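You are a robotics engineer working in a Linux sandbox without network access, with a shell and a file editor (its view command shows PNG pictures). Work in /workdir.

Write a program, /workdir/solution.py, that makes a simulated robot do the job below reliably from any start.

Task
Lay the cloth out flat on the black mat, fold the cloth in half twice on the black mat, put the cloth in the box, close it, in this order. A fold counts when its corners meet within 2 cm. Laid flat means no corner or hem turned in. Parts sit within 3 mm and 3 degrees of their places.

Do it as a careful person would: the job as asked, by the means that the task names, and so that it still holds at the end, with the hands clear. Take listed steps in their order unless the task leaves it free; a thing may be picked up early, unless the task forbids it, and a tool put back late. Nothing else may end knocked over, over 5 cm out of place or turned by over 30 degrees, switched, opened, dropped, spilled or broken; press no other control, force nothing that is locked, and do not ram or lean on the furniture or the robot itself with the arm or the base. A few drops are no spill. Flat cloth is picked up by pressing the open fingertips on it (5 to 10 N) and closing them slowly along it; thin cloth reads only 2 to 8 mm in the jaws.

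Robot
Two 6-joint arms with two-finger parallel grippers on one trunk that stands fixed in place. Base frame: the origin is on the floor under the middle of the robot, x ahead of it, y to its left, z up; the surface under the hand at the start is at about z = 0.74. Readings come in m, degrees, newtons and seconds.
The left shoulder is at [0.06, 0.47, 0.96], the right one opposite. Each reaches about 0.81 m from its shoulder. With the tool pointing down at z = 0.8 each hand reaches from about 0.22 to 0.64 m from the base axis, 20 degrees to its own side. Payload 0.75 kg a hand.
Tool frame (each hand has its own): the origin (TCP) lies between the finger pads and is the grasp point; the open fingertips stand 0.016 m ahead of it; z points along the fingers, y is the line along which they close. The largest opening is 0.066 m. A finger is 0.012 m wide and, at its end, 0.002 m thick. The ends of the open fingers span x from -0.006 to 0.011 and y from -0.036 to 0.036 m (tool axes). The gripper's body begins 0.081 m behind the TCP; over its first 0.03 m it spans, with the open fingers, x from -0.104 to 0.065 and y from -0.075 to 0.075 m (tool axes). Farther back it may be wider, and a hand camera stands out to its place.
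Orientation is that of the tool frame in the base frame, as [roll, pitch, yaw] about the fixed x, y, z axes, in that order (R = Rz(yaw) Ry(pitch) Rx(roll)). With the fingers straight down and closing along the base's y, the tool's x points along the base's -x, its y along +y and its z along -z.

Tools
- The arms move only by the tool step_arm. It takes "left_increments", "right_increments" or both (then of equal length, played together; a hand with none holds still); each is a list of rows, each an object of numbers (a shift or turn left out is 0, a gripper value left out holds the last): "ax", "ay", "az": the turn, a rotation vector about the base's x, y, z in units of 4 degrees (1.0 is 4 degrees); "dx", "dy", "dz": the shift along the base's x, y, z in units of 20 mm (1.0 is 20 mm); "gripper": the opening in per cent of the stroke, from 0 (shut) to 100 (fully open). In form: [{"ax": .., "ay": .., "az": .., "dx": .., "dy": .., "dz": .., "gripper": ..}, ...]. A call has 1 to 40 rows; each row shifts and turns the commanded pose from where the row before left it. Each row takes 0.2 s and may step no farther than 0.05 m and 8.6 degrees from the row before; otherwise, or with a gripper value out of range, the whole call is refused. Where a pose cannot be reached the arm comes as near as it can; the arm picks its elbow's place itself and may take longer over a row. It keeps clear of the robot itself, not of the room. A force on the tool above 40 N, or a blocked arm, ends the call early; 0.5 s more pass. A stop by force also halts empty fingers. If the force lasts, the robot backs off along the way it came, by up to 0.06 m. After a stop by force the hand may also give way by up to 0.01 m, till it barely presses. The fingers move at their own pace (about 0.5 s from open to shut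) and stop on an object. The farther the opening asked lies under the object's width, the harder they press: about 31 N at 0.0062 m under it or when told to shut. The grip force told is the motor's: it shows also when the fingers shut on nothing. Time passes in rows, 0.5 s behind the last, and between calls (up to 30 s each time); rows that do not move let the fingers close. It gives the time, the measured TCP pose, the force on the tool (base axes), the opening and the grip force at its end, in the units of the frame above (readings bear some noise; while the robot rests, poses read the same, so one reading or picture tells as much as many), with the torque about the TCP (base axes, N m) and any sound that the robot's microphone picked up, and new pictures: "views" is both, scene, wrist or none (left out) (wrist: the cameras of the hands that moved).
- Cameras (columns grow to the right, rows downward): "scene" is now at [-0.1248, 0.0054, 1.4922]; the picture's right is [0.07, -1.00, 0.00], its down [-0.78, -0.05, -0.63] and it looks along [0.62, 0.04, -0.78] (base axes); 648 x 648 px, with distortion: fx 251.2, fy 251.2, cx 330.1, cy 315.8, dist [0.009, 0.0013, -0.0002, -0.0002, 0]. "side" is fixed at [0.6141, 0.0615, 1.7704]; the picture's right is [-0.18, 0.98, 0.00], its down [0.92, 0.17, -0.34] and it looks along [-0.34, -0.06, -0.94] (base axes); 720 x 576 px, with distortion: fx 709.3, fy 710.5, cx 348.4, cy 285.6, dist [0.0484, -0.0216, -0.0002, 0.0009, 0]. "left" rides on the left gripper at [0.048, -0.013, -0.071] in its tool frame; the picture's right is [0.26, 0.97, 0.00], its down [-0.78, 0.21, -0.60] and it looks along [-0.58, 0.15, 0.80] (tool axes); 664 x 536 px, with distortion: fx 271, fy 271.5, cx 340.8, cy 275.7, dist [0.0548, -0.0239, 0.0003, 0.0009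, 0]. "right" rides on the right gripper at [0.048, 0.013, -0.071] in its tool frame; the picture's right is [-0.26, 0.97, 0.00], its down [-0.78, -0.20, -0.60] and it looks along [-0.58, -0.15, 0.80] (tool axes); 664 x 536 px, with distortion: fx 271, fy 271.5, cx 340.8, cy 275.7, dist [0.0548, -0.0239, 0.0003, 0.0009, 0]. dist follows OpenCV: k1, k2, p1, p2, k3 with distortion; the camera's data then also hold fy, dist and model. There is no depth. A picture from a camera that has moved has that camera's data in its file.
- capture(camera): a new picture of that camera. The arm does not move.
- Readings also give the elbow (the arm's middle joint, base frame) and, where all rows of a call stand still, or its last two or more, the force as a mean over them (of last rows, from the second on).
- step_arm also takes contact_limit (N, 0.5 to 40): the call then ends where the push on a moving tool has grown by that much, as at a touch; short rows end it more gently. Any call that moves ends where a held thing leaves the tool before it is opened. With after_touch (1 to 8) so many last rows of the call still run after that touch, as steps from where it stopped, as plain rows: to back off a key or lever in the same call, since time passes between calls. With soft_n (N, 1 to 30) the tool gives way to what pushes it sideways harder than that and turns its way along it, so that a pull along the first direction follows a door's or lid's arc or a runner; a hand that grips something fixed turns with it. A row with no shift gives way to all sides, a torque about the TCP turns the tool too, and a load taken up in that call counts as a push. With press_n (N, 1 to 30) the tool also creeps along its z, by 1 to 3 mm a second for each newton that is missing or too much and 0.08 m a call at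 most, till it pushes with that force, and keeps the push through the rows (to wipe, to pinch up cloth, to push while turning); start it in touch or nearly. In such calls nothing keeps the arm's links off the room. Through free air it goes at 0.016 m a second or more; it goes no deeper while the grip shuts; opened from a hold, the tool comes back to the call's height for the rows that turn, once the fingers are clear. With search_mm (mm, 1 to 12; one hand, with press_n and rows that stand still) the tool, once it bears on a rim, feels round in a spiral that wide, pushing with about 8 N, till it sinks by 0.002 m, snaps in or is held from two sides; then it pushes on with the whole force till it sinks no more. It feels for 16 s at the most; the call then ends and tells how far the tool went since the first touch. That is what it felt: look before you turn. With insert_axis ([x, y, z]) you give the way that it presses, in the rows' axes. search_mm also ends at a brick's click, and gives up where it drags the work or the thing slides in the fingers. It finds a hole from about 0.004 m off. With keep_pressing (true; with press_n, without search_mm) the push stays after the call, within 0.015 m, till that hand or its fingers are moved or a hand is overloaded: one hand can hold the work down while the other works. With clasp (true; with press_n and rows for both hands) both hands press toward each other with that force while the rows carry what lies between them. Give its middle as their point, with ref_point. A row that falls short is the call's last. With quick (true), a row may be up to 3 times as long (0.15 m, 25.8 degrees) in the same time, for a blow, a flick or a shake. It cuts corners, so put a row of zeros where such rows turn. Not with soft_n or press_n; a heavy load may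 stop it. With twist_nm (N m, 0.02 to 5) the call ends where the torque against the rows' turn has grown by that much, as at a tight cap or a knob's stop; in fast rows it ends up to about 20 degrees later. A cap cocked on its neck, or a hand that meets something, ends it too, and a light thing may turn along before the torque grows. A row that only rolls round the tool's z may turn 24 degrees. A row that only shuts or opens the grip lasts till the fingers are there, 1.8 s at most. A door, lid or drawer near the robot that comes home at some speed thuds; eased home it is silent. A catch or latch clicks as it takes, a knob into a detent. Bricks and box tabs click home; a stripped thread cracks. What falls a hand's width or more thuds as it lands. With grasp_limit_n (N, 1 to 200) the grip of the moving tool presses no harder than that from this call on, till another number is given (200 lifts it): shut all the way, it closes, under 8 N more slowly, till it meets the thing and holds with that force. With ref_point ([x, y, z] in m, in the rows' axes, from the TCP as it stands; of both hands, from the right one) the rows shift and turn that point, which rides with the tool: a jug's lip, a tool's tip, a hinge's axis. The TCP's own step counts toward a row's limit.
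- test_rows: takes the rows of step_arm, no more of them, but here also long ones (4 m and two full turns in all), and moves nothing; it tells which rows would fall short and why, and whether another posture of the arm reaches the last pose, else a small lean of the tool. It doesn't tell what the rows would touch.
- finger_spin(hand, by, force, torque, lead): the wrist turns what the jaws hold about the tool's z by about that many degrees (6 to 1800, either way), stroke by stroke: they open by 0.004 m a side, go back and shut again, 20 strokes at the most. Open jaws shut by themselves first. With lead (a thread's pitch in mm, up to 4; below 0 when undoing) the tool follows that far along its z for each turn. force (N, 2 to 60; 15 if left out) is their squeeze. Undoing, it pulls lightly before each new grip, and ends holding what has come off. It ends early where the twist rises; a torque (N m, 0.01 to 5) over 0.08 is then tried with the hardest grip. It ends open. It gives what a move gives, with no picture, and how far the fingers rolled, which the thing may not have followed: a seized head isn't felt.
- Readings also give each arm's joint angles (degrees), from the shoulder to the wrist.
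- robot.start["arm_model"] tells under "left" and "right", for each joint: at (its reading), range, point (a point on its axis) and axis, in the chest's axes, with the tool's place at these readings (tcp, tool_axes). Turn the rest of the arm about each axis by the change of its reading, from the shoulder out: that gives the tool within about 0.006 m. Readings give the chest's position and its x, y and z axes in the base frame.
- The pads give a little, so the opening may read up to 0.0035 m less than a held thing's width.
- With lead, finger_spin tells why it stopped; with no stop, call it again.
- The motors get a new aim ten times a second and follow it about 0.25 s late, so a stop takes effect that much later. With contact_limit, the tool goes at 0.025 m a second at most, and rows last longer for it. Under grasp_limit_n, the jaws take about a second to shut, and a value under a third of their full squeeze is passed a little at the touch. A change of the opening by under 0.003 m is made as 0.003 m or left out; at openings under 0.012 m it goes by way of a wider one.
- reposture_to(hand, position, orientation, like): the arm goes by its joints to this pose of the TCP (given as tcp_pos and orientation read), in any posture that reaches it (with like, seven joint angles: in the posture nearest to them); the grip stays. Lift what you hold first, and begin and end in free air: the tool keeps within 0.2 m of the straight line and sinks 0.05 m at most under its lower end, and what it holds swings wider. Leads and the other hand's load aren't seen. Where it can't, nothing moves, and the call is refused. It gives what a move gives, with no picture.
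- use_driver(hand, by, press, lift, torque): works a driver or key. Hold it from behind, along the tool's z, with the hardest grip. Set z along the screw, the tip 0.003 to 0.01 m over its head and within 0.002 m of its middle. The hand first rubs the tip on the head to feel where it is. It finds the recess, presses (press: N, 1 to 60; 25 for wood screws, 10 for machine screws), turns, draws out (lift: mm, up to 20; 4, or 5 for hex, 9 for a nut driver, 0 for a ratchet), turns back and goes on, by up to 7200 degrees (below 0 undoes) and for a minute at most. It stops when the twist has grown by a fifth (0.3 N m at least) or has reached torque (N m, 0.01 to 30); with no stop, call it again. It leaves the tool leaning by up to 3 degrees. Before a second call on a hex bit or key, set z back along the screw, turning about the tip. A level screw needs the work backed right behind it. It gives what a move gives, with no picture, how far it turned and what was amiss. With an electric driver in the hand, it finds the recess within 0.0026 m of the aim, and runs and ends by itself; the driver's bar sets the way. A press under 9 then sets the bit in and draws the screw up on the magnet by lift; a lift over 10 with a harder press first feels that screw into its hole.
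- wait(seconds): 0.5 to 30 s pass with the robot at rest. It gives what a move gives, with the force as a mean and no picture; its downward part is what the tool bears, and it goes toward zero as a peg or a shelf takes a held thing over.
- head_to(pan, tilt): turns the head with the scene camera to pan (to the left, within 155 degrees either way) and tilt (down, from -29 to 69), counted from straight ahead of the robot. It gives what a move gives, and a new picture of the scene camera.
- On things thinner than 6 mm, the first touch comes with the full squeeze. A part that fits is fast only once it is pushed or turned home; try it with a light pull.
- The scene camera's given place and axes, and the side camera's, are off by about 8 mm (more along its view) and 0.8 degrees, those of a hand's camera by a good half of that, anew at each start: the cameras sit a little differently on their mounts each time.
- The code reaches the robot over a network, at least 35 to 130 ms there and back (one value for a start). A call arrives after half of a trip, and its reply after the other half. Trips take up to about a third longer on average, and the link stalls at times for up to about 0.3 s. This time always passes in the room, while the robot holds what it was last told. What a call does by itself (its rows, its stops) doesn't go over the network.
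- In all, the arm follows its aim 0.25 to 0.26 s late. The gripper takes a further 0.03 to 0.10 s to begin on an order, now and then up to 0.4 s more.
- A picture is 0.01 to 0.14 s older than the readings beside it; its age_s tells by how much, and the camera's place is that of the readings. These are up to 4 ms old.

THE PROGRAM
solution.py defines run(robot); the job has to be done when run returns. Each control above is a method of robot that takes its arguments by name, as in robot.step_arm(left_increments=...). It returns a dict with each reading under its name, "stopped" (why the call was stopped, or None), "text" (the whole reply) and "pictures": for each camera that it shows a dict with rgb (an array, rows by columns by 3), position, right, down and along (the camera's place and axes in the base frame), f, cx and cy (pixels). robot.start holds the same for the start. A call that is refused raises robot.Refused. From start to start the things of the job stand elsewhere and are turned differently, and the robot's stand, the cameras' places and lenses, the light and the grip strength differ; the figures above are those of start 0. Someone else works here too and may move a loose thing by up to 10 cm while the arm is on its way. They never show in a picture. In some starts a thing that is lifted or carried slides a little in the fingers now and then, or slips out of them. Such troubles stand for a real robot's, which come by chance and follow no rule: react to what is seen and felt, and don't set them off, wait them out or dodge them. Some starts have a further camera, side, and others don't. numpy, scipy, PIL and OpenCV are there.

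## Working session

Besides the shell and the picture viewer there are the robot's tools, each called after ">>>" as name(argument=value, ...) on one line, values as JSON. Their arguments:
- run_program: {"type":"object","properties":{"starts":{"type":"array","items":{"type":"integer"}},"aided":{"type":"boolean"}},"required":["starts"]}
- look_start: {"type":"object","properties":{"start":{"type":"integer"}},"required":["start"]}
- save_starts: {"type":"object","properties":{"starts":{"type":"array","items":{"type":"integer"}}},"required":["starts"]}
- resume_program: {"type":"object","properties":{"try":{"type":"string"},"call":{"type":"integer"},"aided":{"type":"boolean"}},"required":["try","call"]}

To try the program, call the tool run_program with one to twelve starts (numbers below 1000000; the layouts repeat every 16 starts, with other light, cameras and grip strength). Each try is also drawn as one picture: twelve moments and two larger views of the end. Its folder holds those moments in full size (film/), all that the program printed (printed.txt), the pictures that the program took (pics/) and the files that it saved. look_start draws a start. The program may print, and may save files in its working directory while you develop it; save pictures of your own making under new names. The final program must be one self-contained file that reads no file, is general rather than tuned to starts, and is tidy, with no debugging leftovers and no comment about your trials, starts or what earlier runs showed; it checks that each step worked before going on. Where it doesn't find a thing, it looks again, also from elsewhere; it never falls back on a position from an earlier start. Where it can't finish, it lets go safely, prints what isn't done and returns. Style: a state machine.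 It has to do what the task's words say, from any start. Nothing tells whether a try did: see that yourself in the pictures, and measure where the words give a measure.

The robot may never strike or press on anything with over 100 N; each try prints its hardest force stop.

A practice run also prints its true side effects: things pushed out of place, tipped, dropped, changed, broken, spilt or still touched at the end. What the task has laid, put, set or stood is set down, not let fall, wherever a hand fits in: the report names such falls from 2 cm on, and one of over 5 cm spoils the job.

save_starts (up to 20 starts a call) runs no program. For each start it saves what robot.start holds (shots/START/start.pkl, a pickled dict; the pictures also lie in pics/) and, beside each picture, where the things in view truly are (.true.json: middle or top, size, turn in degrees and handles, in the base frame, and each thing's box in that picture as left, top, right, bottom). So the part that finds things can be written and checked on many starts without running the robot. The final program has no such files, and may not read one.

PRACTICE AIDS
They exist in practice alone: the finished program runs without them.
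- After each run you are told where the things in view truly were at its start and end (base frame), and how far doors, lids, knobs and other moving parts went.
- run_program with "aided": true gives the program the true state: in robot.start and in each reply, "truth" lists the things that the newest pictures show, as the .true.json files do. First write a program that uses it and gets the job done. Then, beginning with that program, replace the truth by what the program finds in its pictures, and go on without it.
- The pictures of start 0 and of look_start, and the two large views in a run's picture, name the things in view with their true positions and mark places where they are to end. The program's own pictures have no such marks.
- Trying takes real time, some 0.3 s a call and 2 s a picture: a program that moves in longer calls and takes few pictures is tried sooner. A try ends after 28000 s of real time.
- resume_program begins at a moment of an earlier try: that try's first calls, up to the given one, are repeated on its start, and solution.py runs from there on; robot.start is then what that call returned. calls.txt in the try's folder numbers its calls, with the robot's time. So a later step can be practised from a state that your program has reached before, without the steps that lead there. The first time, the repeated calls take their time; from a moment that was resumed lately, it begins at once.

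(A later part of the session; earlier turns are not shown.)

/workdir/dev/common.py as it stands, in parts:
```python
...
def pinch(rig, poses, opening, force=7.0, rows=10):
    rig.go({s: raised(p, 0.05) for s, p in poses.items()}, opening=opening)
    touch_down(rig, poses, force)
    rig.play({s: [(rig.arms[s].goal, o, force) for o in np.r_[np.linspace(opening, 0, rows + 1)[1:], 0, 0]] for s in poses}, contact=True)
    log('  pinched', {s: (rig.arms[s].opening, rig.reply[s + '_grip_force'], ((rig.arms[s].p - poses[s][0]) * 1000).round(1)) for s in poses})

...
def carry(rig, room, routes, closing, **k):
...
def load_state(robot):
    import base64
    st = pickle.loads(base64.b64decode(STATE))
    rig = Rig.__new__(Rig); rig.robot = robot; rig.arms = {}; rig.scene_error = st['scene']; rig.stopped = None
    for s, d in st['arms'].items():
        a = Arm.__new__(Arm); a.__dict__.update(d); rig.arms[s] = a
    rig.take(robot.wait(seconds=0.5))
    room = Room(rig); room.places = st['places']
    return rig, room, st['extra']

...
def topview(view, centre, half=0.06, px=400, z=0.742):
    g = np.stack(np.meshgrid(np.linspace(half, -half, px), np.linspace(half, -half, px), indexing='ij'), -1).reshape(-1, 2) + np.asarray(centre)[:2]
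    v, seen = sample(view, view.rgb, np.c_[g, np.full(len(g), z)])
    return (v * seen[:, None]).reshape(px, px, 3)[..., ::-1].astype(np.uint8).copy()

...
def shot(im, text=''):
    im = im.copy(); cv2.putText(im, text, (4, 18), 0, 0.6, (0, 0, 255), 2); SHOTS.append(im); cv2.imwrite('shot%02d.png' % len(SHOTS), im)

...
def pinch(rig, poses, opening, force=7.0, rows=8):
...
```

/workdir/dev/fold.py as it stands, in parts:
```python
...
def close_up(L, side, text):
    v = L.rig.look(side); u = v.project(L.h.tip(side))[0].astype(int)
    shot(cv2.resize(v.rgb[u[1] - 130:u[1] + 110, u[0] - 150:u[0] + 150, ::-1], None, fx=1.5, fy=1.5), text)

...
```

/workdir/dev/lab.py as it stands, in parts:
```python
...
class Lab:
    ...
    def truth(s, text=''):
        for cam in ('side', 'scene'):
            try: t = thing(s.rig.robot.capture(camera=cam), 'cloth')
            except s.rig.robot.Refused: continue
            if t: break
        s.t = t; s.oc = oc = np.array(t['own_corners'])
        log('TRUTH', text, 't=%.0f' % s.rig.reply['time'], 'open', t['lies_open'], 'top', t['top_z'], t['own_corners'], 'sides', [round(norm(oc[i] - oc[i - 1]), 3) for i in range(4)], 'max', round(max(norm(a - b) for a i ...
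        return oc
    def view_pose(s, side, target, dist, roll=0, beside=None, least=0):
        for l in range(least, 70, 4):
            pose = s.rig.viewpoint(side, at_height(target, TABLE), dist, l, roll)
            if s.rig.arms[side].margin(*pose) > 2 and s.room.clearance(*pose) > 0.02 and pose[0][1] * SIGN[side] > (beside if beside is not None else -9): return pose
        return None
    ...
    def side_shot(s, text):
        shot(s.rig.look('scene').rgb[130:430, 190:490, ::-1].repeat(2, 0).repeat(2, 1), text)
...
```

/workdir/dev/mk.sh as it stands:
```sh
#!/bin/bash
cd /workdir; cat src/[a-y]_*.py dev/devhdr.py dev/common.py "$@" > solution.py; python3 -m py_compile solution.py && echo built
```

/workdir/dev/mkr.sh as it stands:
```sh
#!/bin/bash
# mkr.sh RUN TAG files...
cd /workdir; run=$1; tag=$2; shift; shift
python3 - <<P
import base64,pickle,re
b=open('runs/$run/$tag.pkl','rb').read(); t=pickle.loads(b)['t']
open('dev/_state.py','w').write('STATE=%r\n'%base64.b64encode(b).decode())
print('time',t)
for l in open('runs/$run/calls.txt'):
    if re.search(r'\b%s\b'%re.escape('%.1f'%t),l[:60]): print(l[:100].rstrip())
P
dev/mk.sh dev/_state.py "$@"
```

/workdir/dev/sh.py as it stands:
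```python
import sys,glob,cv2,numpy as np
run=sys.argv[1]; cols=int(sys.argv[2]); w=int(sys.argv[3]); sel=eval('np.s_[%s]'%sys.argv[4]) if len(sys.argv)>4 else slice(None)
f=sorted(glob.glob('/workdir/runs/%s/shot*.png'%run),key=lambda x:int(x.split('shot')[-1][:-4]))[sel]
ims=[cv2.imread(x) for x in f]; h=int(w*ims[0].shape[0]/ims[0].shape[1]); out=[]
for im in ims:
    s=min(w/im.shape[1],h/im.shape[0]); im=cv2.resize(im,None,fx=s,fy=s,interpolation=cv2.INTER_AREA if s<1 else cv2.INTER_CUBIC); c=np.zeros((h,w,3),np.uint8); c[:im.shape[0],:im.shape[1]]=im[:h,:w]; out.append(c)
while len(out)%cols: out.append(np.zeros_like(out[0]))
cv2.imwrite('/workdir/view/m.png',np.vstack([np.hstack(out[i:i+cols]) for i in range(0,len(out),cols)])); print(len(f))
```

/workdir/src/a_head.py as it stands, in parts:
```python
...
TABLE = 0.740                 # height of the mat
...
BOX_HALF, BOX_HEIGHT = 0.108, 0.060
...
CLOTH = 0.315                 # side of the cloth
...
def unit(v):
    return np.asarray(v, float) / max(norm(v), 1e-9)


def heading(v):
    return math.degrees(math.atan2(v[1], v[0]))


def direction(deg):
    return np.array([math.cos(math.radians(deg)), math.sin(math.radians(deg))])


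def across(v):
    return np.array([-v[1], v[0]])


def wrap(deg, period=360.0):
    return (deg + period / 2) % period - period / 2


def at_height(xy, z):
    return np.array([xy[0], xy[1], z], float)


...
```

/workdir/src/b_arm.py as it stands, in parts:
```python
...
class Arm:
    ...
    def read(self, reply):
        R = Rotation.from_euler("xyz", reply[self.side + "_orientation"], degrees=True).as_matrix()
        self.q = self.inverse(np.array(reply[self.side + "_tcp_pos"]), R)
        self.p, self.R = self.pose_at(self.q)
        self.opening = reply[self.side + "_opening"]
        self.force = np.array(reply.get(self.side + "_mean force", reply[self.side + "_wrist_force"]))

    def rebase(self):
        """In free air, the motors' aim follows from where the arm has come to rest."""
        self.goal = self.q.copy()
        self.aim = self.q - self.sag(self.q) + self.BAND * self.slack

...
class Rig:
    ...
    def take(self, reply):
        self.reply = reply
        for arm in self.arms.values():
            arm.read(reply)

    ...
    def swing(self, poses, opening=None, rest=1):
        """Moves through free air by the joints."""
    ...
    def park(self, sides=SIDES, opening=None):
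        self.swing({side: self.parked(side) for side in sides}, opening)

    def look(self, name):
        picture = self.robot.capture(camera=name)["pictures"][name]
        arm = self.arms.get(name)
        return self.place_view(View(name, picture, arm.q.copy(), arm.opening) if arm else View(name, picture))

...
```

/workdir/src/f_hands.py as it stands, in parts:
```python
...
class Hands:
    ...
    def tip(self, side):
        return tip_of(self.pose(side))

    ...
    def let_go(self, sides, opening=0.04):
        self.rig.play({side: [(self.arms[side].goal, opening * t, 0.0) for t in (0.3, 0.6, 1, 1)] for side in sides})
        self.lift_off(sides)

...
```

View /workdir/view/m.png

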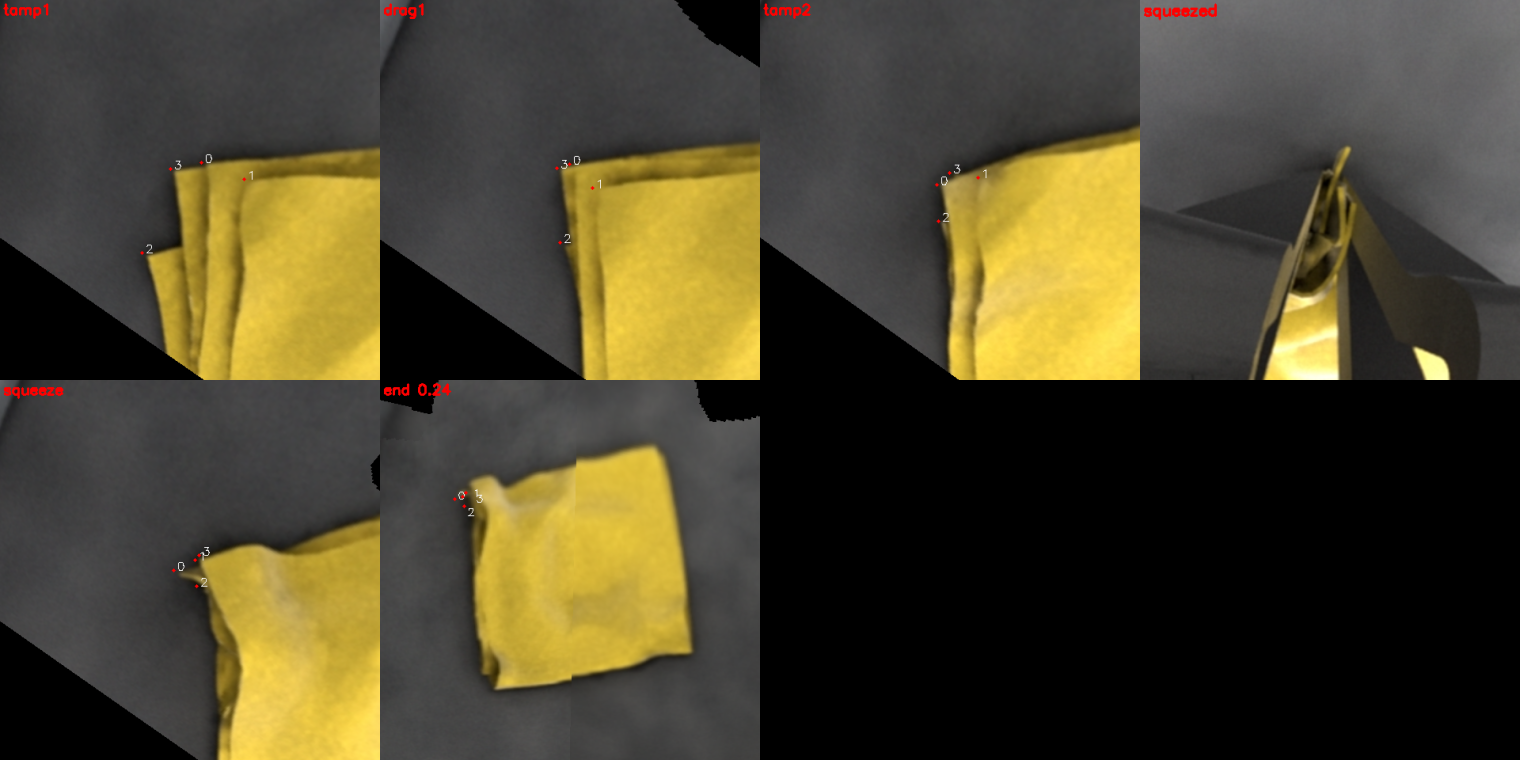

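```bash
cd /workdir; for r in 028 029 038 039 026 027 035; do echo == $r; grep -h TRUTH runs/${r}_start7/log.txt | cut -c1-260; done; cat dev/e21.py; tail -3 runs/040_start7/calls.txt | cut -c1-150
```

```text
== 028
TRUTH fold1 t=484 open 0.5 top 0.756 [[0.303, 0.069, 0.741], [0.298, 0.065, 0.741], [0.293, -0.25, 0.742], [0.294, -0.246, 0.741]] sides [0.315, 0.006, 0.315, 0.004] max 0.319
TRUTH fold2 [0.0029, 0.0019] t=529 open 0.13 top 0.936 [[0.313, 0.03, 0.783], [0.312, 0.037, 0.81], [0.233, 0.005, 0.791], [0.245, 0.014, 0.796]] sides [0.071, 0.028, 0.087, 0.016] max 0.087
TRUTH fold2 [0.0029, 0.0019] t=531 open 0.15 top 0.895 [[0.324, 0.023, 0.743], [0.328, 0.03, 0.764], [0.242, 0.002, 0.746], [0.253, 0.011, 0.749]] sides [0.072, 0.022, 0.092, 0.015] max 0.092
TRUTH fold2 [0.0029, 0.0019] t=534 open 0.13 top 0.887 [[0.368, 0.033, 0.748], [0.394, 0.037, 0.758], [0.328, -0.002, 0.741], [0.351, 0.013, 0.742]] sides [0.027, 0.028, 0.079, 0.027] max 0.079
TRUTH fold2 [0.0029, 0.0019] t=538 open 0.25 top 0.777 [[0.402, 0.038, 0.747], [0.43, 0.042, 0.751], [0.373, 0.007, 0.741], [0.396, 0.022, 0.741]] sides [0.018, 0.029, 0.068, 0.027] max 0.068
TRUTH fold2 t=552 open 0.25 top 0.782 [[0.402, 0.038, 0.747], [0.429, 0.042, 0.751], [0.37, 0.008, 0.741], [0.396, 0.023, 0.741]] sides [0.017, 0.028, 0.069, 0.03] max 0.069
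TRUTH box t=578 open 0.25 top 0.782 [[0.402, 0.037, 0.749], [0.43, 0.041, 0.752], [0.371, 0.007, 0.741], [0.398, 0.021, 0.741]] sides [0.018, 0.028, 0.069, 0.03] max 0.069
== 029
TRUTH begin t=432 open 1.0 top 0.755 [[0.583, 0.026, 0.749], [0.288, 0.015, 0.741], [0.281, -0.295, 0.741], [0.591, -0.28, 0.754]] sides [0.306, 0.295, 0.31, 0.311] max 0.441
TRUTH fold1 t=459 open 0.2 top 1.019 [[0.442, -0.355, 0.747], [0.292, -0.309, 0.741], [0.298, -0.448, 0.867], [0.297, -0.469, 0.875]] sides [0.225, 0.157, 0.188, 0.022] max 0.225
== 038
TRUTH fold1 t=484 open 0.5 top 0.756 [[0.303, 0.069, 0.741], [0.298, 0.065, 0.741], [0.293, -0.25, 0.742], [0.294, -0.246, 0.741]] sides [0.315, 0.006, 0.315, 0.004] max 0.319
TRUTH fold2 [0.0024, 0.0019] t=532 open 0.11 top 0.961 [[0.501, 0.045, 0.845], [0.51, 0.038, 0.853], [0.49, 0.061, 0.816], [0.495, 0.05, 0.808]] sides [0.038, 0.014, 0.048, 0.014] max 0.049
TRUTH fold2 [0.0024, 0.0019] t=537 open 0.25 top 0.778 [[0.432, 0.032, 0.743], [0.426, 0.02, 0.747], [0.404, 0.051, 0.745], [0.43, 0.042, 0.743]] sides [0.01, 0.014, 0.038, 0.028] max 0.038
TRUTH fold2 t=546 open 0.27 top 0.773 [[0.432, 0.032, 0.743], [0.427, 0.02, 0.746], [0.404, 0.051, 0.744], [0.431, 0.042, 0.742]] sides [0.01, 0.013, 0.039, 0.029] max 0.039
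== 039
TRUTH fold1 t=484 open 0.5 top 0.756 [[0.303, 0.069, 0.741], [0.298, 0.065, 0.741], [0.293, -0.25, 0.742], [0.294, -0.246, 0.741]] sides [0.315, 0.006, 0.315, 0.004] max 0.319
TRUTH fold2 [0.001, 0.0019] t=533 open 0.14 top 0.954 [[0.49, -0.094, 0.741], [0.486, 0.011, 0.834], [0.47, 0.025, 0.772], [0.44, -0.056, 0.741]] sides [0.063, 0.14, 0.066, 0.092] max 0.14
TRUTH fold2 [0.001, 0.0019] t=538 open 0.28 top 0.778 [[0.481, -0.104, 0.742], [0.412, 0.001, 0.741], [0.406, 0.006, 0.752], [0.434, -0.063, 0.741]] sides [0.062, 0.126, 0.013, 0.075] max 0.134
TRUTH fold2 t=553 open 0.28 top 0.77 [[0.482, -0.105, 0.741], [0.413, 0.001, 0.742], [0.406, 0.005, 0.752], [0.433, -0.063, 0.741]] sides [0.065, 0.126, 0.013, 0.074] max 0.134
== 026
TRUTH begin t=370 open 0.99 top 0.759 [[0.583, 0.026, 0.749], [0.291, 0.008, 0.741], [0.286, -0.289, 0.741], [0.578, -0.271, 0.759]] sides [0.297, 0.293, 0.297, 0.293]
TRUTH far right t=387 open 0.99 top 0.755 [[0.583, 0.026, 0.749], [0.291, 0.008, 0.741], [0.286, -0.29, 0.742], [0.591, -0.28, 0.754]] sides [0.306, 0.293, 0.298, 0.305]
TRUTH near left t=407 open 0.99 top 0.755 [[0.583, 0.026, 0.749], [0.288, 0.015, 0.741], [0.285, -0.29, 0.742], [0.591, -0.28, 0.754]] sides [0.306, 0.295, 0.305, 0.306]
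TRUTH far left t=407 open 0.99 top 0.755 [[0.583, 0.026, 0.749], [0.288, 0.015, 0.741], [0.285, -0.29, 0.742], [0.591, -0.28, 0.754]] sides [0.306, 0.295, 0.305, 0.306]
TRUTH near right t=421 open 1.0 top 0.755 [[0.583, 0.026, 0.749], [0.288, 0.015, 0.741], [0.281, -0.295, 0.741], [0.591, -0.28, 0.754]] sides [0.306, 0.295, 0.31, 0.311]
TRUTH after t=422 open 1.0 top 0.755 [[0.583, 0.026, 0.749], [0.288, 0.015, 0.741], [0.281, -0.295, 0.741], [0.591, -0.28, 0.754]] sides [0.306, 0.295, 0.31, 0.311]
== 027
TRUTH begin t=432 open 1.0 top 0.755 [[0.583, 0.026, 0.749], [0.288, 0.015, 0.741], [0.281, -0.295, 0.741], [0.591, -0.28, 0.754]] sides [0.306, 0.295, 0.31, 0.311] max 0.441
TRUTH hang1 t=466 open 0.12 top 0.936 [[0.27, 0.064, 0.786], [0.252, 0.062, 0.787], [0.243, -0.248, 0.778], [0.261, -0.242, 0.78]] sides [0.306, 0.018, 0.31, 0.019] max 0.313
TRUTH fold1 t=477 open 0.5 top 0.756 [[0.303, 0.069, 0.741], [0.298, 0.065, 0.741], [0.293, -0.25, 0.742], [0.294, -0.246, 0.741]] sides [0.315, 0.006, 0.315, 0.004] max 0.319
TRUTH fold2 [0.0024, 0.0017] t=521 open 0.12 top 0.932 [[0.491, 0.034, 0.784], [0.49, 0.035, 0.807], [0.446, 0.008, 0.776], [0.472, 0.013, 0.777]] sides [0.029, 0.023, 0.06, 0.026] max 0.06
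TRUTH fold2 [0.0024, 0.0017] t=526 open 0.25 top 0.771 [[0.447, 0.039, 0.741], [0.439, 0.036, 0.744], [0.407, 0.036, 0.743], [0.409, 0.034, 0.744]] sides [0.038, 0.009, 0.032, 0.003] max 0.04
TRUTH fold2 t=535 open 0.26 top 0.775 [[0.447, 0.039, 0.741], [0.44, 0.036, 0.744], [0.408, 0.036, 0.743], [0.41, 0.034, 0.744]] sides [0.037, 0.008, 0.032, 0.003] max 0.039
TRUTH hang 0.0031 t=559 open 0.1 top 1.062 [[0.371, -0.007, 0.863], [0.372, 0.001, 0.88], [0.337, -0.004, 0.875], [0.355, 0.014, 0.88]] sides [0.031, 0.019, 0.036, 0.026] max 0.036
TRUTH over t=566 open 0.1 top 0.986 [[0.534, 0.322, 0.797], [0.546, 0.324, 0.815], [0.49, 0.338, 0.812], [0.51, 0.341, 0.817]] sides [0.037, 0.022, 0.058, 0.021] max 0.058
TRUTH box t=577 open 0.24 top 0.79 [[0.542, 0.24, 0.745], [0.537, 0.23, 0.749], [0.448, 0.342, 0.751], [0.472, 0.324, 0.762]] sides [0.111, 0.012, 0.143, 0.032] max 0.143
== 035
TRUTH begin t=446 open 1.0 top 0.755 [[0.583, 0.026, 0.749], [0.288, 0.015, 0.741], [0.281, -0.295, 0.741], [0.591, -0.28, 0.754]] sides [0.306, 0.295, 0.31, 0.311] max 0.441
TRUTH hang1 t=482 open 0.11 top 0.948 [[0.579, 0.121, 0.799], [0.574, 0.136, 0.796], [0.267, 0.172, 0.778], [0.274, 0.14, 0.777]] sides [0.306, 0.016, 0.31, 0.033] max 0.317
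TRUTH fold1 t=500 open 0.5 top 0.759 [[0.577, 0.092, 0.741], [0.571, 0.107, 0.741], [0.258, 0.115, 0.746], [0.262, 0.114, 0.741]] sides [0.316, 0.016, 0.313, 0.006] max 0.32
def run(robot):
    global JOB
    rig, room, _ = load_state(robot); JOB = L = Lab(rig, room); F = Folder(rig, room, L.h); L.snap('fold1')
    for _ in range(2):
        ok = F.twice(quad(Outline(L.views))); L.snap('fold2', 0.14)
        if ok: break
    L.near(L.oc[:, :2].mean(0), 'P4'); rig.park(); save_state(rig, room, 'f2')
398 641.3 s step_arm
399 641.4 s capture
400 641.5 s capture
```

```bash
cd /workdir; python3 - <<'P'
import re
s=open('dev/common.py').read()
s=s.replace("    rig.take(robot.wait(seconds=0.5))\n","    rig.take(robot.wait(seconds=0.5))\n    for a in rig.arms.values(): a.rebase()\n")
open('dev/common.py','w').write(s)
P
cat > dev/v.py <<'P'
def squeeze_grip(room, side, tip, out, inset):
    return room.grip(side, tip - out * inset, across(out), 0.066)

def stow(L, tip, out, inset=0.02, shift=0.0):
    h, room, rig = L.h, L.room, L.rig
    rig.park(['right'])
    grip = squeeze_grip(room, 'left', tip, out, inset)
    if not h.pinch([grip], lift=0.012): h.let_go(['left']); return False
    L.close_up('left', 'held %.4f' % rig.arms['left'].opening); L.truth('held')
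    length = CLOTH / 2 * math.sqrt(2) - inset
    box = room.places['box']
    way = max((direction(box[2] + 45.0 + 90.0 * k) for k in range(4)), key=lambda way: way @ out)
    top = TABLE + BOX_HEIGHT + length + 0.03
    p = h.tip('left')[:2]
    h.carry({'left': [at_height(p - out * 0.02, 0.83), at_height(p - out * 0.09, 0.93), at_height(p - out * 0.1, top)]}, step=0.015)
    L.truth('hang %s' % rig.arms['left'].opening); L.side_shot('hang')
    h.closing['left'] += wrap(heading(way) - heading(out))
    floor = TABLE + 0.004
    at = lambda s, z: at_height(box[:2] + way * (s + shift), floor + z)
    h.carry({'left': [at(-0.07, top - floor), at(-0.07, length + 0.01)]}, step=0.015, rest=3)
    L.truth('over'); shot(rig.look('scene').rgb[130:370, 120:360, ::-1].repeat(2, 0).repeat(2, 1), 'over')
    h.carry({'left': [at(-0.05, length - 0.025), at(0.02, 0.11)]}, step=0.012, without=('box',))
    shot(rig.look('scene').rgb[130:370, 120:360, ::-1].repeat(2, 0).repeat(2, 1), 'mid')
    h.carry({'left': [at(0.07, 0.045), at(0.085, 0.008)]}, step=0.012, without=('box',))
    L.truth('down')
    h.let_go(['left'], 0.02)
    L.truth('stowed')
    pose = L.view_pose('left', box[:2], 0.33); rig.swing({'left': pose}); shot(topview(rig.look('left'), box, 0.16, 480, 0.75), 'box')
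    return True
P
cat > dev/e23.py <<'P'
def run(robot):
    global JOB
    rig, room, _ = load_state(robot); JOB = L = Lab(rig, room); oc = L.truth('begin')
    T = oc[:, :2].mean(0); out = unit(T - L.t['centre'][:2])
    stow(L, T, out, 0.016)
P
dev/mkr.sh 038_start7 f2 dev/lab.py dev/w.py dev/v.py dev/e23.py
```

```text
time 557.9
333 557.9 s step_arm
built
```

>>> resume_program(try="040_start7", call=400, aided=true)

```text
start 7: the program ran to its end; ended at 685 s after 30 calls; force stops 0; side effects: none; picture: runs/041_start7/film.png
truly, at the start (base frame, m): cloth middle [0.44, -0.002, 0.765], its own corners [[0.339, 0.046, 0.741], [0.424, -0.017, 0.741], [0.452, -0.08, 0.758], [0.436, 0.087, 0.741]], 22% lying open; black mat top [0.483, -0.02, 0.74], turned -90.0 degrees; box top [0.452, 0.231, 0.744], turned 157.0 degrees; cloth box middle [0.452, 0.231, 0.77], turned 157.0 degrees; box lid middle [0.443, -0.403, 0.759], turned -180.0 degrees
truly, at the end (base frame, m): cloth middle [0.459, 0.231, 0.758], its own corners [[0.544, 0.266, 0.745], [0.544, 0.267, 0.758], [0.536, 0.268, 0.746], [0.546, 0.253, 0.745]], 20% lying open; black mat top [0.483, -0.02, 0.74], turned -90.0 degrees; box top [0.452, 0.231, 0.744], turned 157.0 degrees; cloth box middle [0.452, 0.231, 0.77], turned 157.0 degrees; box lid middle [0.358, -0.471, 0.759], turned -180.0 degrees; swabs carton middle [0.723, 0.433, 0.845], turned -92.0 degrees; polish carton middle [0.723, 0.427, 0.775], turned -90.0 degrees
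```

```bash
cd /workdir; dev/lg runs/041_start7/log.txt; python3 dev/sh.py 041_start7 3 480
```

```text
TRUTH begin t=642 open 0.24 top 0.773 [[0.407, 0.055, 0.751], [0.409, 0.049, 0.76], [0.402, 0.048, 0.752], [0.412, 0.047, 0.746]] sides [0.011, 0.011, 0.011, 0.012] max 0.014
 rub {'left': [-1.8, -0.0, 1.6, 0.0343, 14]}
 rub {'left': [0.3, -0.9, 1.5, 0.0031, 5]}
 rub {'left': [0.1, -0.7, 1.6, 0.0031, 15]}
 PINCH {'left': (0.0031, 0)}
TRUTH held t=660 open 0.23 top 0.787 [[0.404, 0.051, 0.772], [0.405, 0.045, 0.778], [0.401, 0.045, 0.758], [0.404, 0.047, 0.753]] sides [0.019, 0.009, 0.02, 0.006] max 0.025
TRUTH hang 0.0031 t=665 open 0.11 top 1.089 [[0.346, -0.028, 1.07], [0.346, -0.033, 1.078], [0.346, -0.038, 1.058], [0.35, -0.039, 1.053]] sides [0.021, 0.009, 0.021, 0.006] max 0.026
TRUTH over t=671 open 0.11 top 0.998 [[0.399, 0.211, 0.983], [0.395, 0.205, 0.989], [0.394, 0.208, 0.969], [0.396, 0.207, 0.963]] sides [0.021, 0.009, 0.02, 0.006] max 0.026
TRUTH down t=678 open 0.18 top 0.795 [[0.544, 0.269, 0.78], [0.54, 0.263, 0.786], [0.539, 0.266, 0.766], [0.542, 0.265, 0.76]] sides [0.02, 0.009, 0.02, 0.007] max 0.026
TRUTH stowed t=681 open 0.2 top 0.786 [[0.544, 0.266, 0.745], [0.544, 0.267, 0.758], [0.536, 0.268, 0.746], [0.546, 0.253, 0.745]] sides [0.013, 0.013, 0.014, 0.018] max 0.019
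5
```

View /workdir/view/m.png

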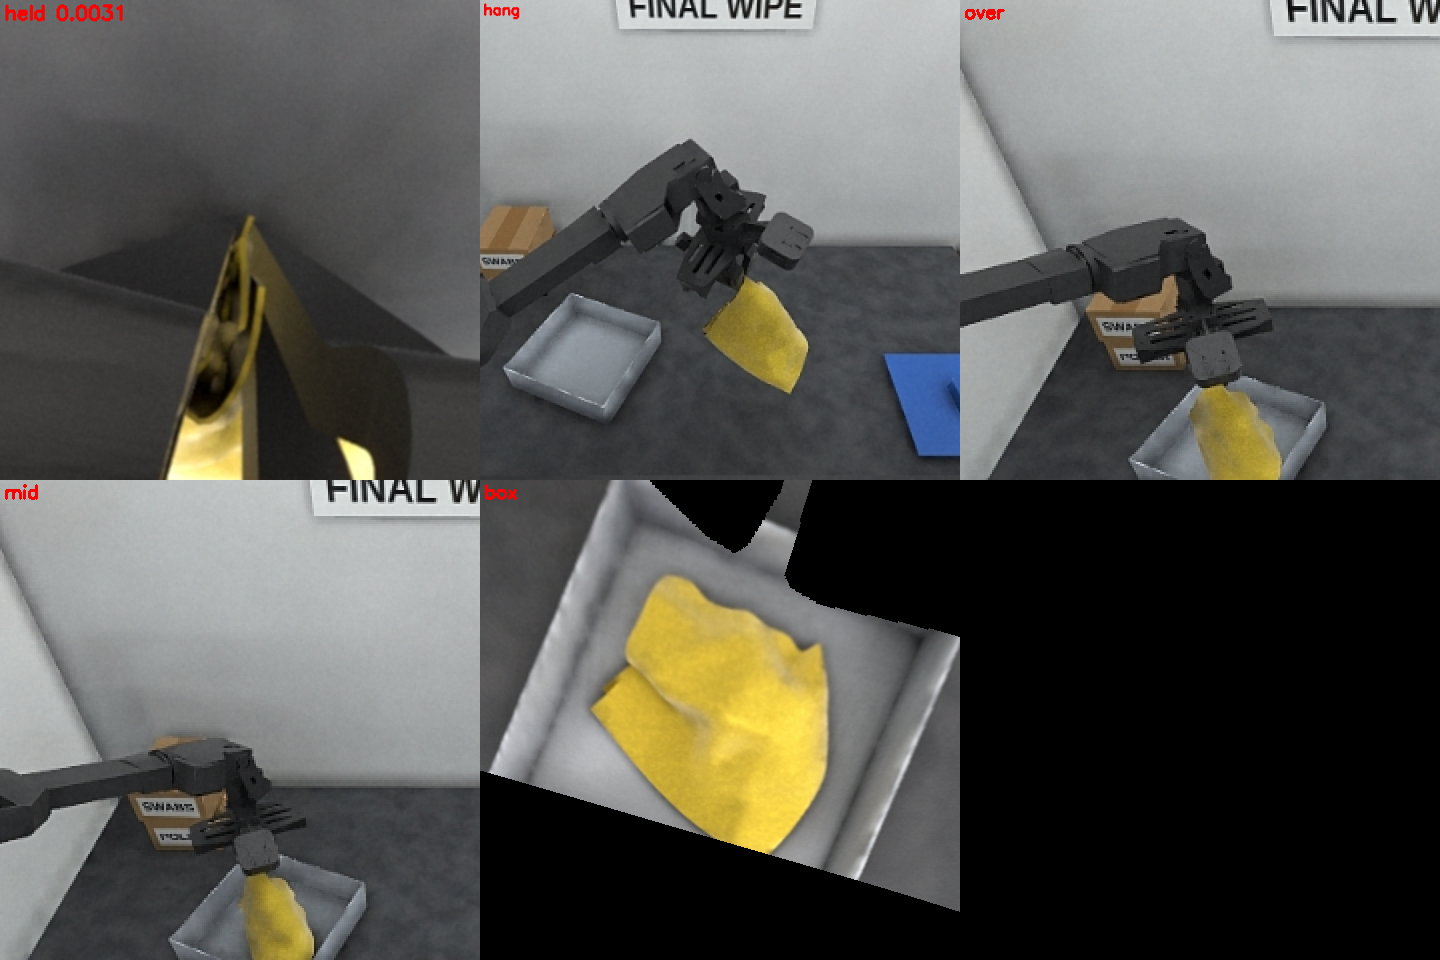

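```bash
cd /workdir; dev/lg runs/036_start7/log.txt | grep -v rub | cut -c1-250; python3 dev/sh.py 036_start7 5 330; cat dev/e19.py dev/e20.py; grep -n "def smooth" -A40 old/lab_v1.py | head -80; grep -n "def stroke" -A25 old/lab_v1.py
```

```text
TRUTH fold1 t=509 open 0.5 top 0.759 [[0.577, 0.092, 0.741], [0.571, 0.107, 0.741], [0.258, 0.115, 0.746], [0.262, 0.114, 0.741]] sides [0.316, 0.016, 0.313, 0.006] max 0.32
TIPS [[0.258, 0.114], [0.255, -0.043], [0.58, -0.042], [0.575, 0.103]]
grips [(29, 18), (149, 36)] 0.0
 PINCH {'left': (0.0019, 18), 'right': (0.0017, 36)}
TRUTH held t=529 open 0.48 top 0.766 [[0.573, 0.09, 0.741], [0.543, 0.081, 0.752], [0.266, 0.119, 0.748], [0.263, 0.113, 0.741]] sides [0.311, 0.033, 0.28, 0.01] max 0.311
 leans [[21, 38], [20, 55], [12, 55], [20, 42], [30, 42], [20, 55], [12, 55]]
TRUTH apex t=534 open 0.37 top 0.857 [[0.518, 0.021, 0.741], [0.417, 0.091, 0.842], [0.265, 0.119, 0.747], [0.263, 0.113, 0.741]] sides [0.271, 0.159, 0.181, 0.009] max 0.271
TRUTH over t=540 open 0.27 top 0.774 [[0.432, 0.016, 0.747], [0.292, 0.095, 0.76], [0.263, 0.117, 0.748], [0.263, 0.113, 0.741]] sides [0.195, 0.161, 0.038, 0.008] max 0.197
TRUTH open t=548 open 0.27 top 0.772 [[0.427, 0.017, 0.744], [0.28, 0.093, 0.76], [0.26, 0.115, 0.746], [0.262, 0.113, 0.741]] sides [0.191, 0.166, 0.033, 0.006] max 0.194
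TRUTH fold2 t=555 open 0.27 top 0.77 [[0.427, 0.017, 0.744], [0.279, 0.093, 0.76], [0.26, 0.115, 0.745], [0.262, 0.113, 0.741]] sides [0.191, 0.167, 0.033, 0.005] max 0.194
SAVED f2 time 567.2
10
def run(robot):
    global JOB
    rig, room, _ = load_state(robot); JOB = L = Lab(rig, room); F = Folder(rig, room, L.h); L.snap('fold1')
    for _ in range(2):
        c = real_tips(Outline(L.views, 0.004))
        ok = F.twice(c); L.snap('fold2', 0.14)
        if ok: break
    L.near(c[0], 'P4'); rig.park(); save_state(rig, room, 'f2')
def run(robot):
    global JOB
    rig, room, _ = load_state(robot); JOB = L = Lab(rig, room); F = Folder(rig, room, L.h); L.snap('fold1')
    for _ in range(2):
        c = real_tips(Outline(L.views, 0.004)); rig.park()
        ok = F.flip('right', c[0], c[3], c[1], c[2]); L.snap('fold2', 0.14)
        if ok: break
    L.near(c[1], 'P4', 'right'); rig.park(); save_state(rig, room, 'f2')
105:def smooth(L, side, corner, inward, start=0.04, pull=0.0, hover=0.0008, force=6.0, wide=0.056):
106-    rig, room, h = L.rig, L.room, L.h
107-    g = room.grip(side, corner + inward * start, heading(inward), wide, leeway=0); log(' smooth', g and (round(g[0]), round(g[2])))
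108-    if not g: return
109-    def at(s, o):
110-        return tilted((g[1][0] + at_height(inward * s, 0), g[1][1]), -inward, hover, o), o
111-    rig.swing({side: raised(at(0, 0.004)[0], 0.06)}, 0.004, rest=0); h.touch_down({side: at(0, 0.004)[0]}, force)
112-    path = [at(0, 0.004)] + [at(s, 0.004) for s in np.arange(0.005, pull + 0.001, 0.005)]
113-    path += [at(pull, o) for o in np.arange(0.010, wide + 0.001, 0.006)]
114-    path += [at(s, wide) for s in np.arange(pull - 0.005, -wide / 2 - 0.003, -0.005)]
115-    rub(L, {side: path}, force, chunk=5)
116-    a = rig.arms[side]; a.goal = a.q.copy(); h.keep_going({side: [raised((a.p, a.R), 0.06)]}, step=0.015); rig.park([side])
117-
118-def _cu(s, side, text):
119-    v = s.rig.look(side); u = v.project(s.h.tip(side))[0].astype(int)
120-    shot(cv2.resize(v.rgb[u[1] - 150:u[1] + 150, u[0] - 150:u[0] + 150, ::-1], None, fx=1.5, fy=1.5), text)
121-Lab.close_up = _cu
87:def stroke(L, side, points, closing, force=6.0, opening=0.0, step=0.004):
88-    """press the shut fingertips on points[0] and draw them along"""
89-    rig, room, h = L.rig, L.room, L.h
90-    cl = room.natural(side, points[0], closing)
91-    poses = [room.pose(side, at_height(p, TABLE), cl, level=False) for p in points]; R = max(poses, key=lean_of)[1]
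92-    pose = lambda p: (at_height(p, TABLE) - R @ [0.002, 0, TIP] + UP * 0.006 * math.sin(math.radians(lean_of((0, R)))), R)
93-    rig.swing({side: raised(pose(points[0]), 0.06)}, opening, rest=0); h.touch_down({side: pose(points[0])}, force)
94-    path = [(pose(points[0]), opening)]
95-    for a, b in zip(points, points[1:]): path += [(pose(a + (b - a) * t), opening) for t in np.linspace(0, 1, max(2, math.ceil(norm(b - a) / step) + 1))[1:]]
96-    if len(path) > 1: rub(L, {side: path}, force)
97-    a = rig.arms[side]; a.goal = a.q.copy(); h.keep_going({side: [raised((a.p, a.R), 0.05)]}, step=0.015)
98-
99-def tilted(base, v, rise, opening):
100-    """the pose with the finger towards v higher than the other by rise; the lower finger keeps its height"""
101-    tilt = math.degrees(math.asin(np.clip(rise / (opening + 0.002), -0.2, 0.2)))
102-    R = turn(at_height(-across(v) * tilt, 0)) @ base[1]
103-    return tip_of(base) - R @ [0.002, 0, TIP] + UP * abs(math.sin(math.radians(tilt))) * (opening + 0.002) / 2, R
104-
105-def smooth(L, side, corner, inward, start=0.04, pull=0.0, hover=0.0008, force=6.0, wide=0.056):
106-    rig, room, h = L.rig, L.room, L.h
107-    g = room.grip(side, corner + inward * start, heading(inward), wide, leeway=0); log(' smooth', g and (round(g[0]), round(g[2])))
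108-    if not g: return
109-    def at(s, o):
110-        return tilted((g[1][0] + at_height(inward * s, 0), g[1][1]), -inward, hover, o), o
111-    rig.swing({side: raised(at(0, 0.004)[0], 0.06)}, 0.004, rest=0); h.touch_down({side: at(0, 0.004)[0]}, force)
112-    path = [at(0, 0.004)] + [at(s, 0.004) for s in np.arange(0.005, pull + 0.001, 0.005)]
```

View /workdir/view/m.png

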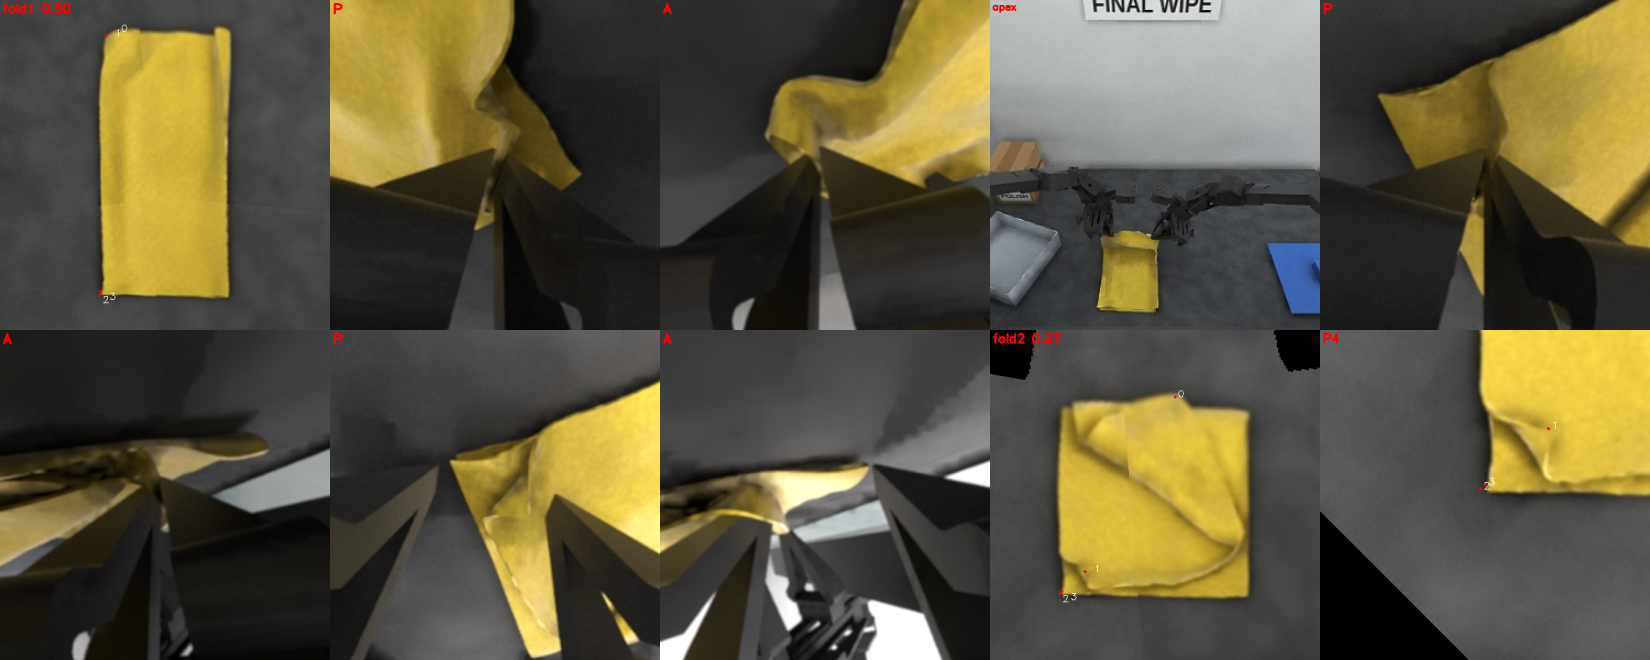

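```bash
cd /workdir; for r in 031 032 034 037; do echo == $r; dev/lg runs/${r}_start7/log.txt | grep -v rub | cut -c1-220; done; python3 dev/sh.py 037_start7 5 330; cat dev/y.py
```

```text
== 031
TRUTH fold1 t=487 open 0.5 top 0.756 [[0.291, -0.066, 0.741], [0.292, -0.072, 0.741], [0.563, -0.233, 0.742], [0.562, -0.227, 0.741]] sides [0.315, 0.006, 0.315, 0.006] max 0.319
QUAD [[0.369, 0.053], [0.283, -0.081], [0.566, -0.234], [0.646, -0.105]] [0.319, 0.159, 0.322, 0.152]
grips [(151, 6), (151, 18)]
 PINCH {'left': (0.0022, 6), 'right': (0.0, 18)}
TRUTH fold2 t=516 open 0.49 top 0.764 [[0.296, -0.059, 0.741], [0.296, -0.062, 0.741], [0.559, -0.229, 0.741], [0.562, -0.227, 0.741]] sides [0.315, 0.003, 0.312, 0.004] max 0.315
SAVED f2 time 521.0
== 032
TRUTH fold1 t=487 open 0.5 top 0.756 [[0.291, -0.066, 0.741], [0.292, -0.072, 0.741], [0.563, -0.233, 0.742], [0.562, -0.227, 0.741]] sides [0.315, 0.006, 0.315, 0.006] max 0.319
TIPS [[0.373, 0.057], [0.292, -0.074], [0.567, -0.235], [0.647, -0.105]]
grips [(150, 9), (150, 21)]
 PINCH {'left': (0.0017, 9), 'right': (0.0024, 21)}
TRUTH held t=509 open 0.45 top 0.78 [[0.323, -0.086, 0.768], [0.332, -0.075, 0.766], [0.549, -0.233, 0.741], [0.562, -0.227, 0.741]] sides [0.279, 0.014, 0.27, 0.014] max 0.279
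 leans [[15, 24], [15, 27], [19, 24], [19, 24], [19, 24]]
TRUTH hang t=516 open 0.07 top 1.075 [[0.314, -0.075, 1.063], [0.322, -0.064, 1.061], [0.271, -0.103, 0.779], [0.305, -0.069, 0.752]] sides [0.311, 0.014, 0.289, 0.055] max 0.311
 leans [[19, 25], [19, 24], [34, 24]]
TRUTH half t=520 open 0.31 top 0.891 [[0.457, -0.165, 0.879], [0.465, -0.153, 0.877], [0.313, -0.121, 0.741], [0.312, -0.063, 0.741]] sides [0.225, 0.015, 0.206, 0.058] max 0.225
tail off 0.0264 -0.0043
 leans [[34, 24], [27, 24], [21, 24], [21, 24]]
TRUTH over t=525 open 0.24 top 0.789 [[0.342, -0.104, 0.773], [0.351, -0.093, 0.771], [0.314, -0.121, 0.741], [0.312, -0.061, 0.741]] sides [0.061, 0.014, 0.055, 0.06] max 0.061
TRUTH fold2 t=538 open 0.24 top 0.78 [[0.311, -0.074, 0.748], [0.326, -0.069, 0.755], [0.299, -0.113, 0.741], [0.31, -0.057, 0.741]] sides [0.018, 0.017, 0.053, 0.057] max 0.057
SAVED f2 time 541.5
== 034
TRUTH fold1 t=486 open 0.52 top 0.757 [[0.253, 0.045, 0.757], [0.254, 0.042, 0.751], [0.569, 0.057, 0.747], [0.56, 0.057, 0.756]] sides [0.307, 0.007, 0.315, 0.013] max 0.316
TIPS [[0.253, 0.041], [0.262, -0.106], [0.574, -0.097], [0.57, 0.057]]
== 037
TRUTH fold1 t=484 open 0.5 top 0.756 [[0.303, 0.069, 0.741], [0.298, 0.065, 0.741], [0.293, -0.25, 0.742], [0.294, -0.246, 0.741]] sides [0.315, 0.006, 0.315, 0.004] max 0.319
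TIPS [[0.3, 0.065], [0.295, -0.252], [0.455, -0.248], [0.454, 0.059]]
grip 90 18
 PINCH {'right': (0.0029, 18)}
TRUTH held t=509 open 0.45 top 0.775 [[0.33, 0.049, 0.761], [0.334, 0.052, 0.749], [0.289, -0.239, 0.747], [0.295, -0.246, 0.741]] sides [0.298, 0.013, 0.294, 0.011] max 0.301
margins [15, 31, 39, 30, 24, 22, 20] [(0.09), (0.15), (0.155), (0.146), (0.112), (0.073), (0.058)]
TRUTH apex t=513 open 0.3 top 0.871 [[0.32, -0.097, 0.863], [0.32, -0.08, 0.859], [0.29, -0.239, 0.747], [0.295, -0.246, 0.741]] sides [0.194, 0.017, 0.197, 0.01] max 0.205
TRUTH above t=516 open 0.24 top 0.806 [[0.315, -0.224, 0.795], [0.312, -0.208, 0.797], [0.29, -0.24, 0.744], [0.294, -0.246, 0.741]] sides [0.062, 0.016, 0.066, 0.008] max 0.07
TRUTH over t=518 open 0.24 top 0.788 [[0.316, -0.228, 0.778], [0.31, -0.212, 0.778], [0.291, -0.24, 0.751], [0.294, -0.246, 0.741]] sides [0.047, 0.017, 0.043, 0.012] max 0.053
TRUTH open t=520 open 0.25 top 0.789 [[0.318, -0.237, 0.764], [0.305, -0.22, 0.775], [0.29, -0.24, 0.745], [0.294, -0.246, 0.741]] sides [0.034, 0.024, 0.039, 0.008] max 0.044
TRUTH fold2 t=526 open 0.25 top 0.792 [[0.313, -0.244, 0.752], [0.315, -0.255, 0.774], [0.29, -0.24, 0.744], [0.294, -0.246, 0.741]] sides [0.022, 0.025, 0.042, 0.008] max 0.042
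SAVED f2 time 538.3
8
def flip(s, side, P, A, P2, A2, w=0.07, bite=0.04, pitch=30, release='pressed', over=0.0):
    hands, room, rig = s.hands, s.room, s.rig
    d = unit(P2 + A2 - P - A); e = unit(A - P); e2 = unit(A2 - P2)
    g = lean_grip(room, side, P + e * w, d, bite + 0.012, bite, 2)
    log('grip', round(g.closing), round(lean_of(g.pose)))
    if not hands.pinch([g], lift=0.012): hands.let_go([side]); return False
    JOB.close_up(side, 'held'); JOB.truth('held')
    H = P + e * w + d * bite; G = P2 + e2 * w - d * bite
    route = []
    for t, z in ((0.12, 0.04), (0.33, 0.085), (0.5, 0.10), (0.7, 0.09), (0.9, 0.06), (1 + over, 0.045 if over else 0.03), (1, 0.012)):
        route.append(with_tip(at_height(H + (G - H) * t, TABLE + z), leaned(hand_axes(g.closing), -d, pitch * min(1, t))))
    log('margins', [round(rig.arms[side].margin(*p)) for p in route], [round(room.clearance(*p), 3) for p in route])
    hands.keep_going({side: route[:3]}, step=0.012, twist=4.0); JOB.truth('apex'); JOB.side_shot('apex')
    hands.keep_going({side: route[3:-1]}, step=0.012, twist=4.0); JOB.truth('above'); JOB.side_shot('above')
    rig.settle({side: route[-1]}, step=0.008); JOB.truth('over'); JOB.close_up(side, 'over')
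    p, R = route[-1]; up = R[:, 1] * np.sign(R[:2, 1] @ -d)
    rig.play({side: [(rig.arms[side].joints_for(p + up * o / 2, R), o, 0.0) for o in (0.008, 0.016, 0.024, 0.03, 0.03)]})
    JOB.truth('open'); JOB.close_up(side, 'open')
    p = p + up * 0.015
    rig.follow({side: [(p - R[:, 2] * 0.04, R), (p - R[:, 2] * 0.05 + UP * 0.08, R)]}, step=0.01)
    return True
Folder.flip = flip
```

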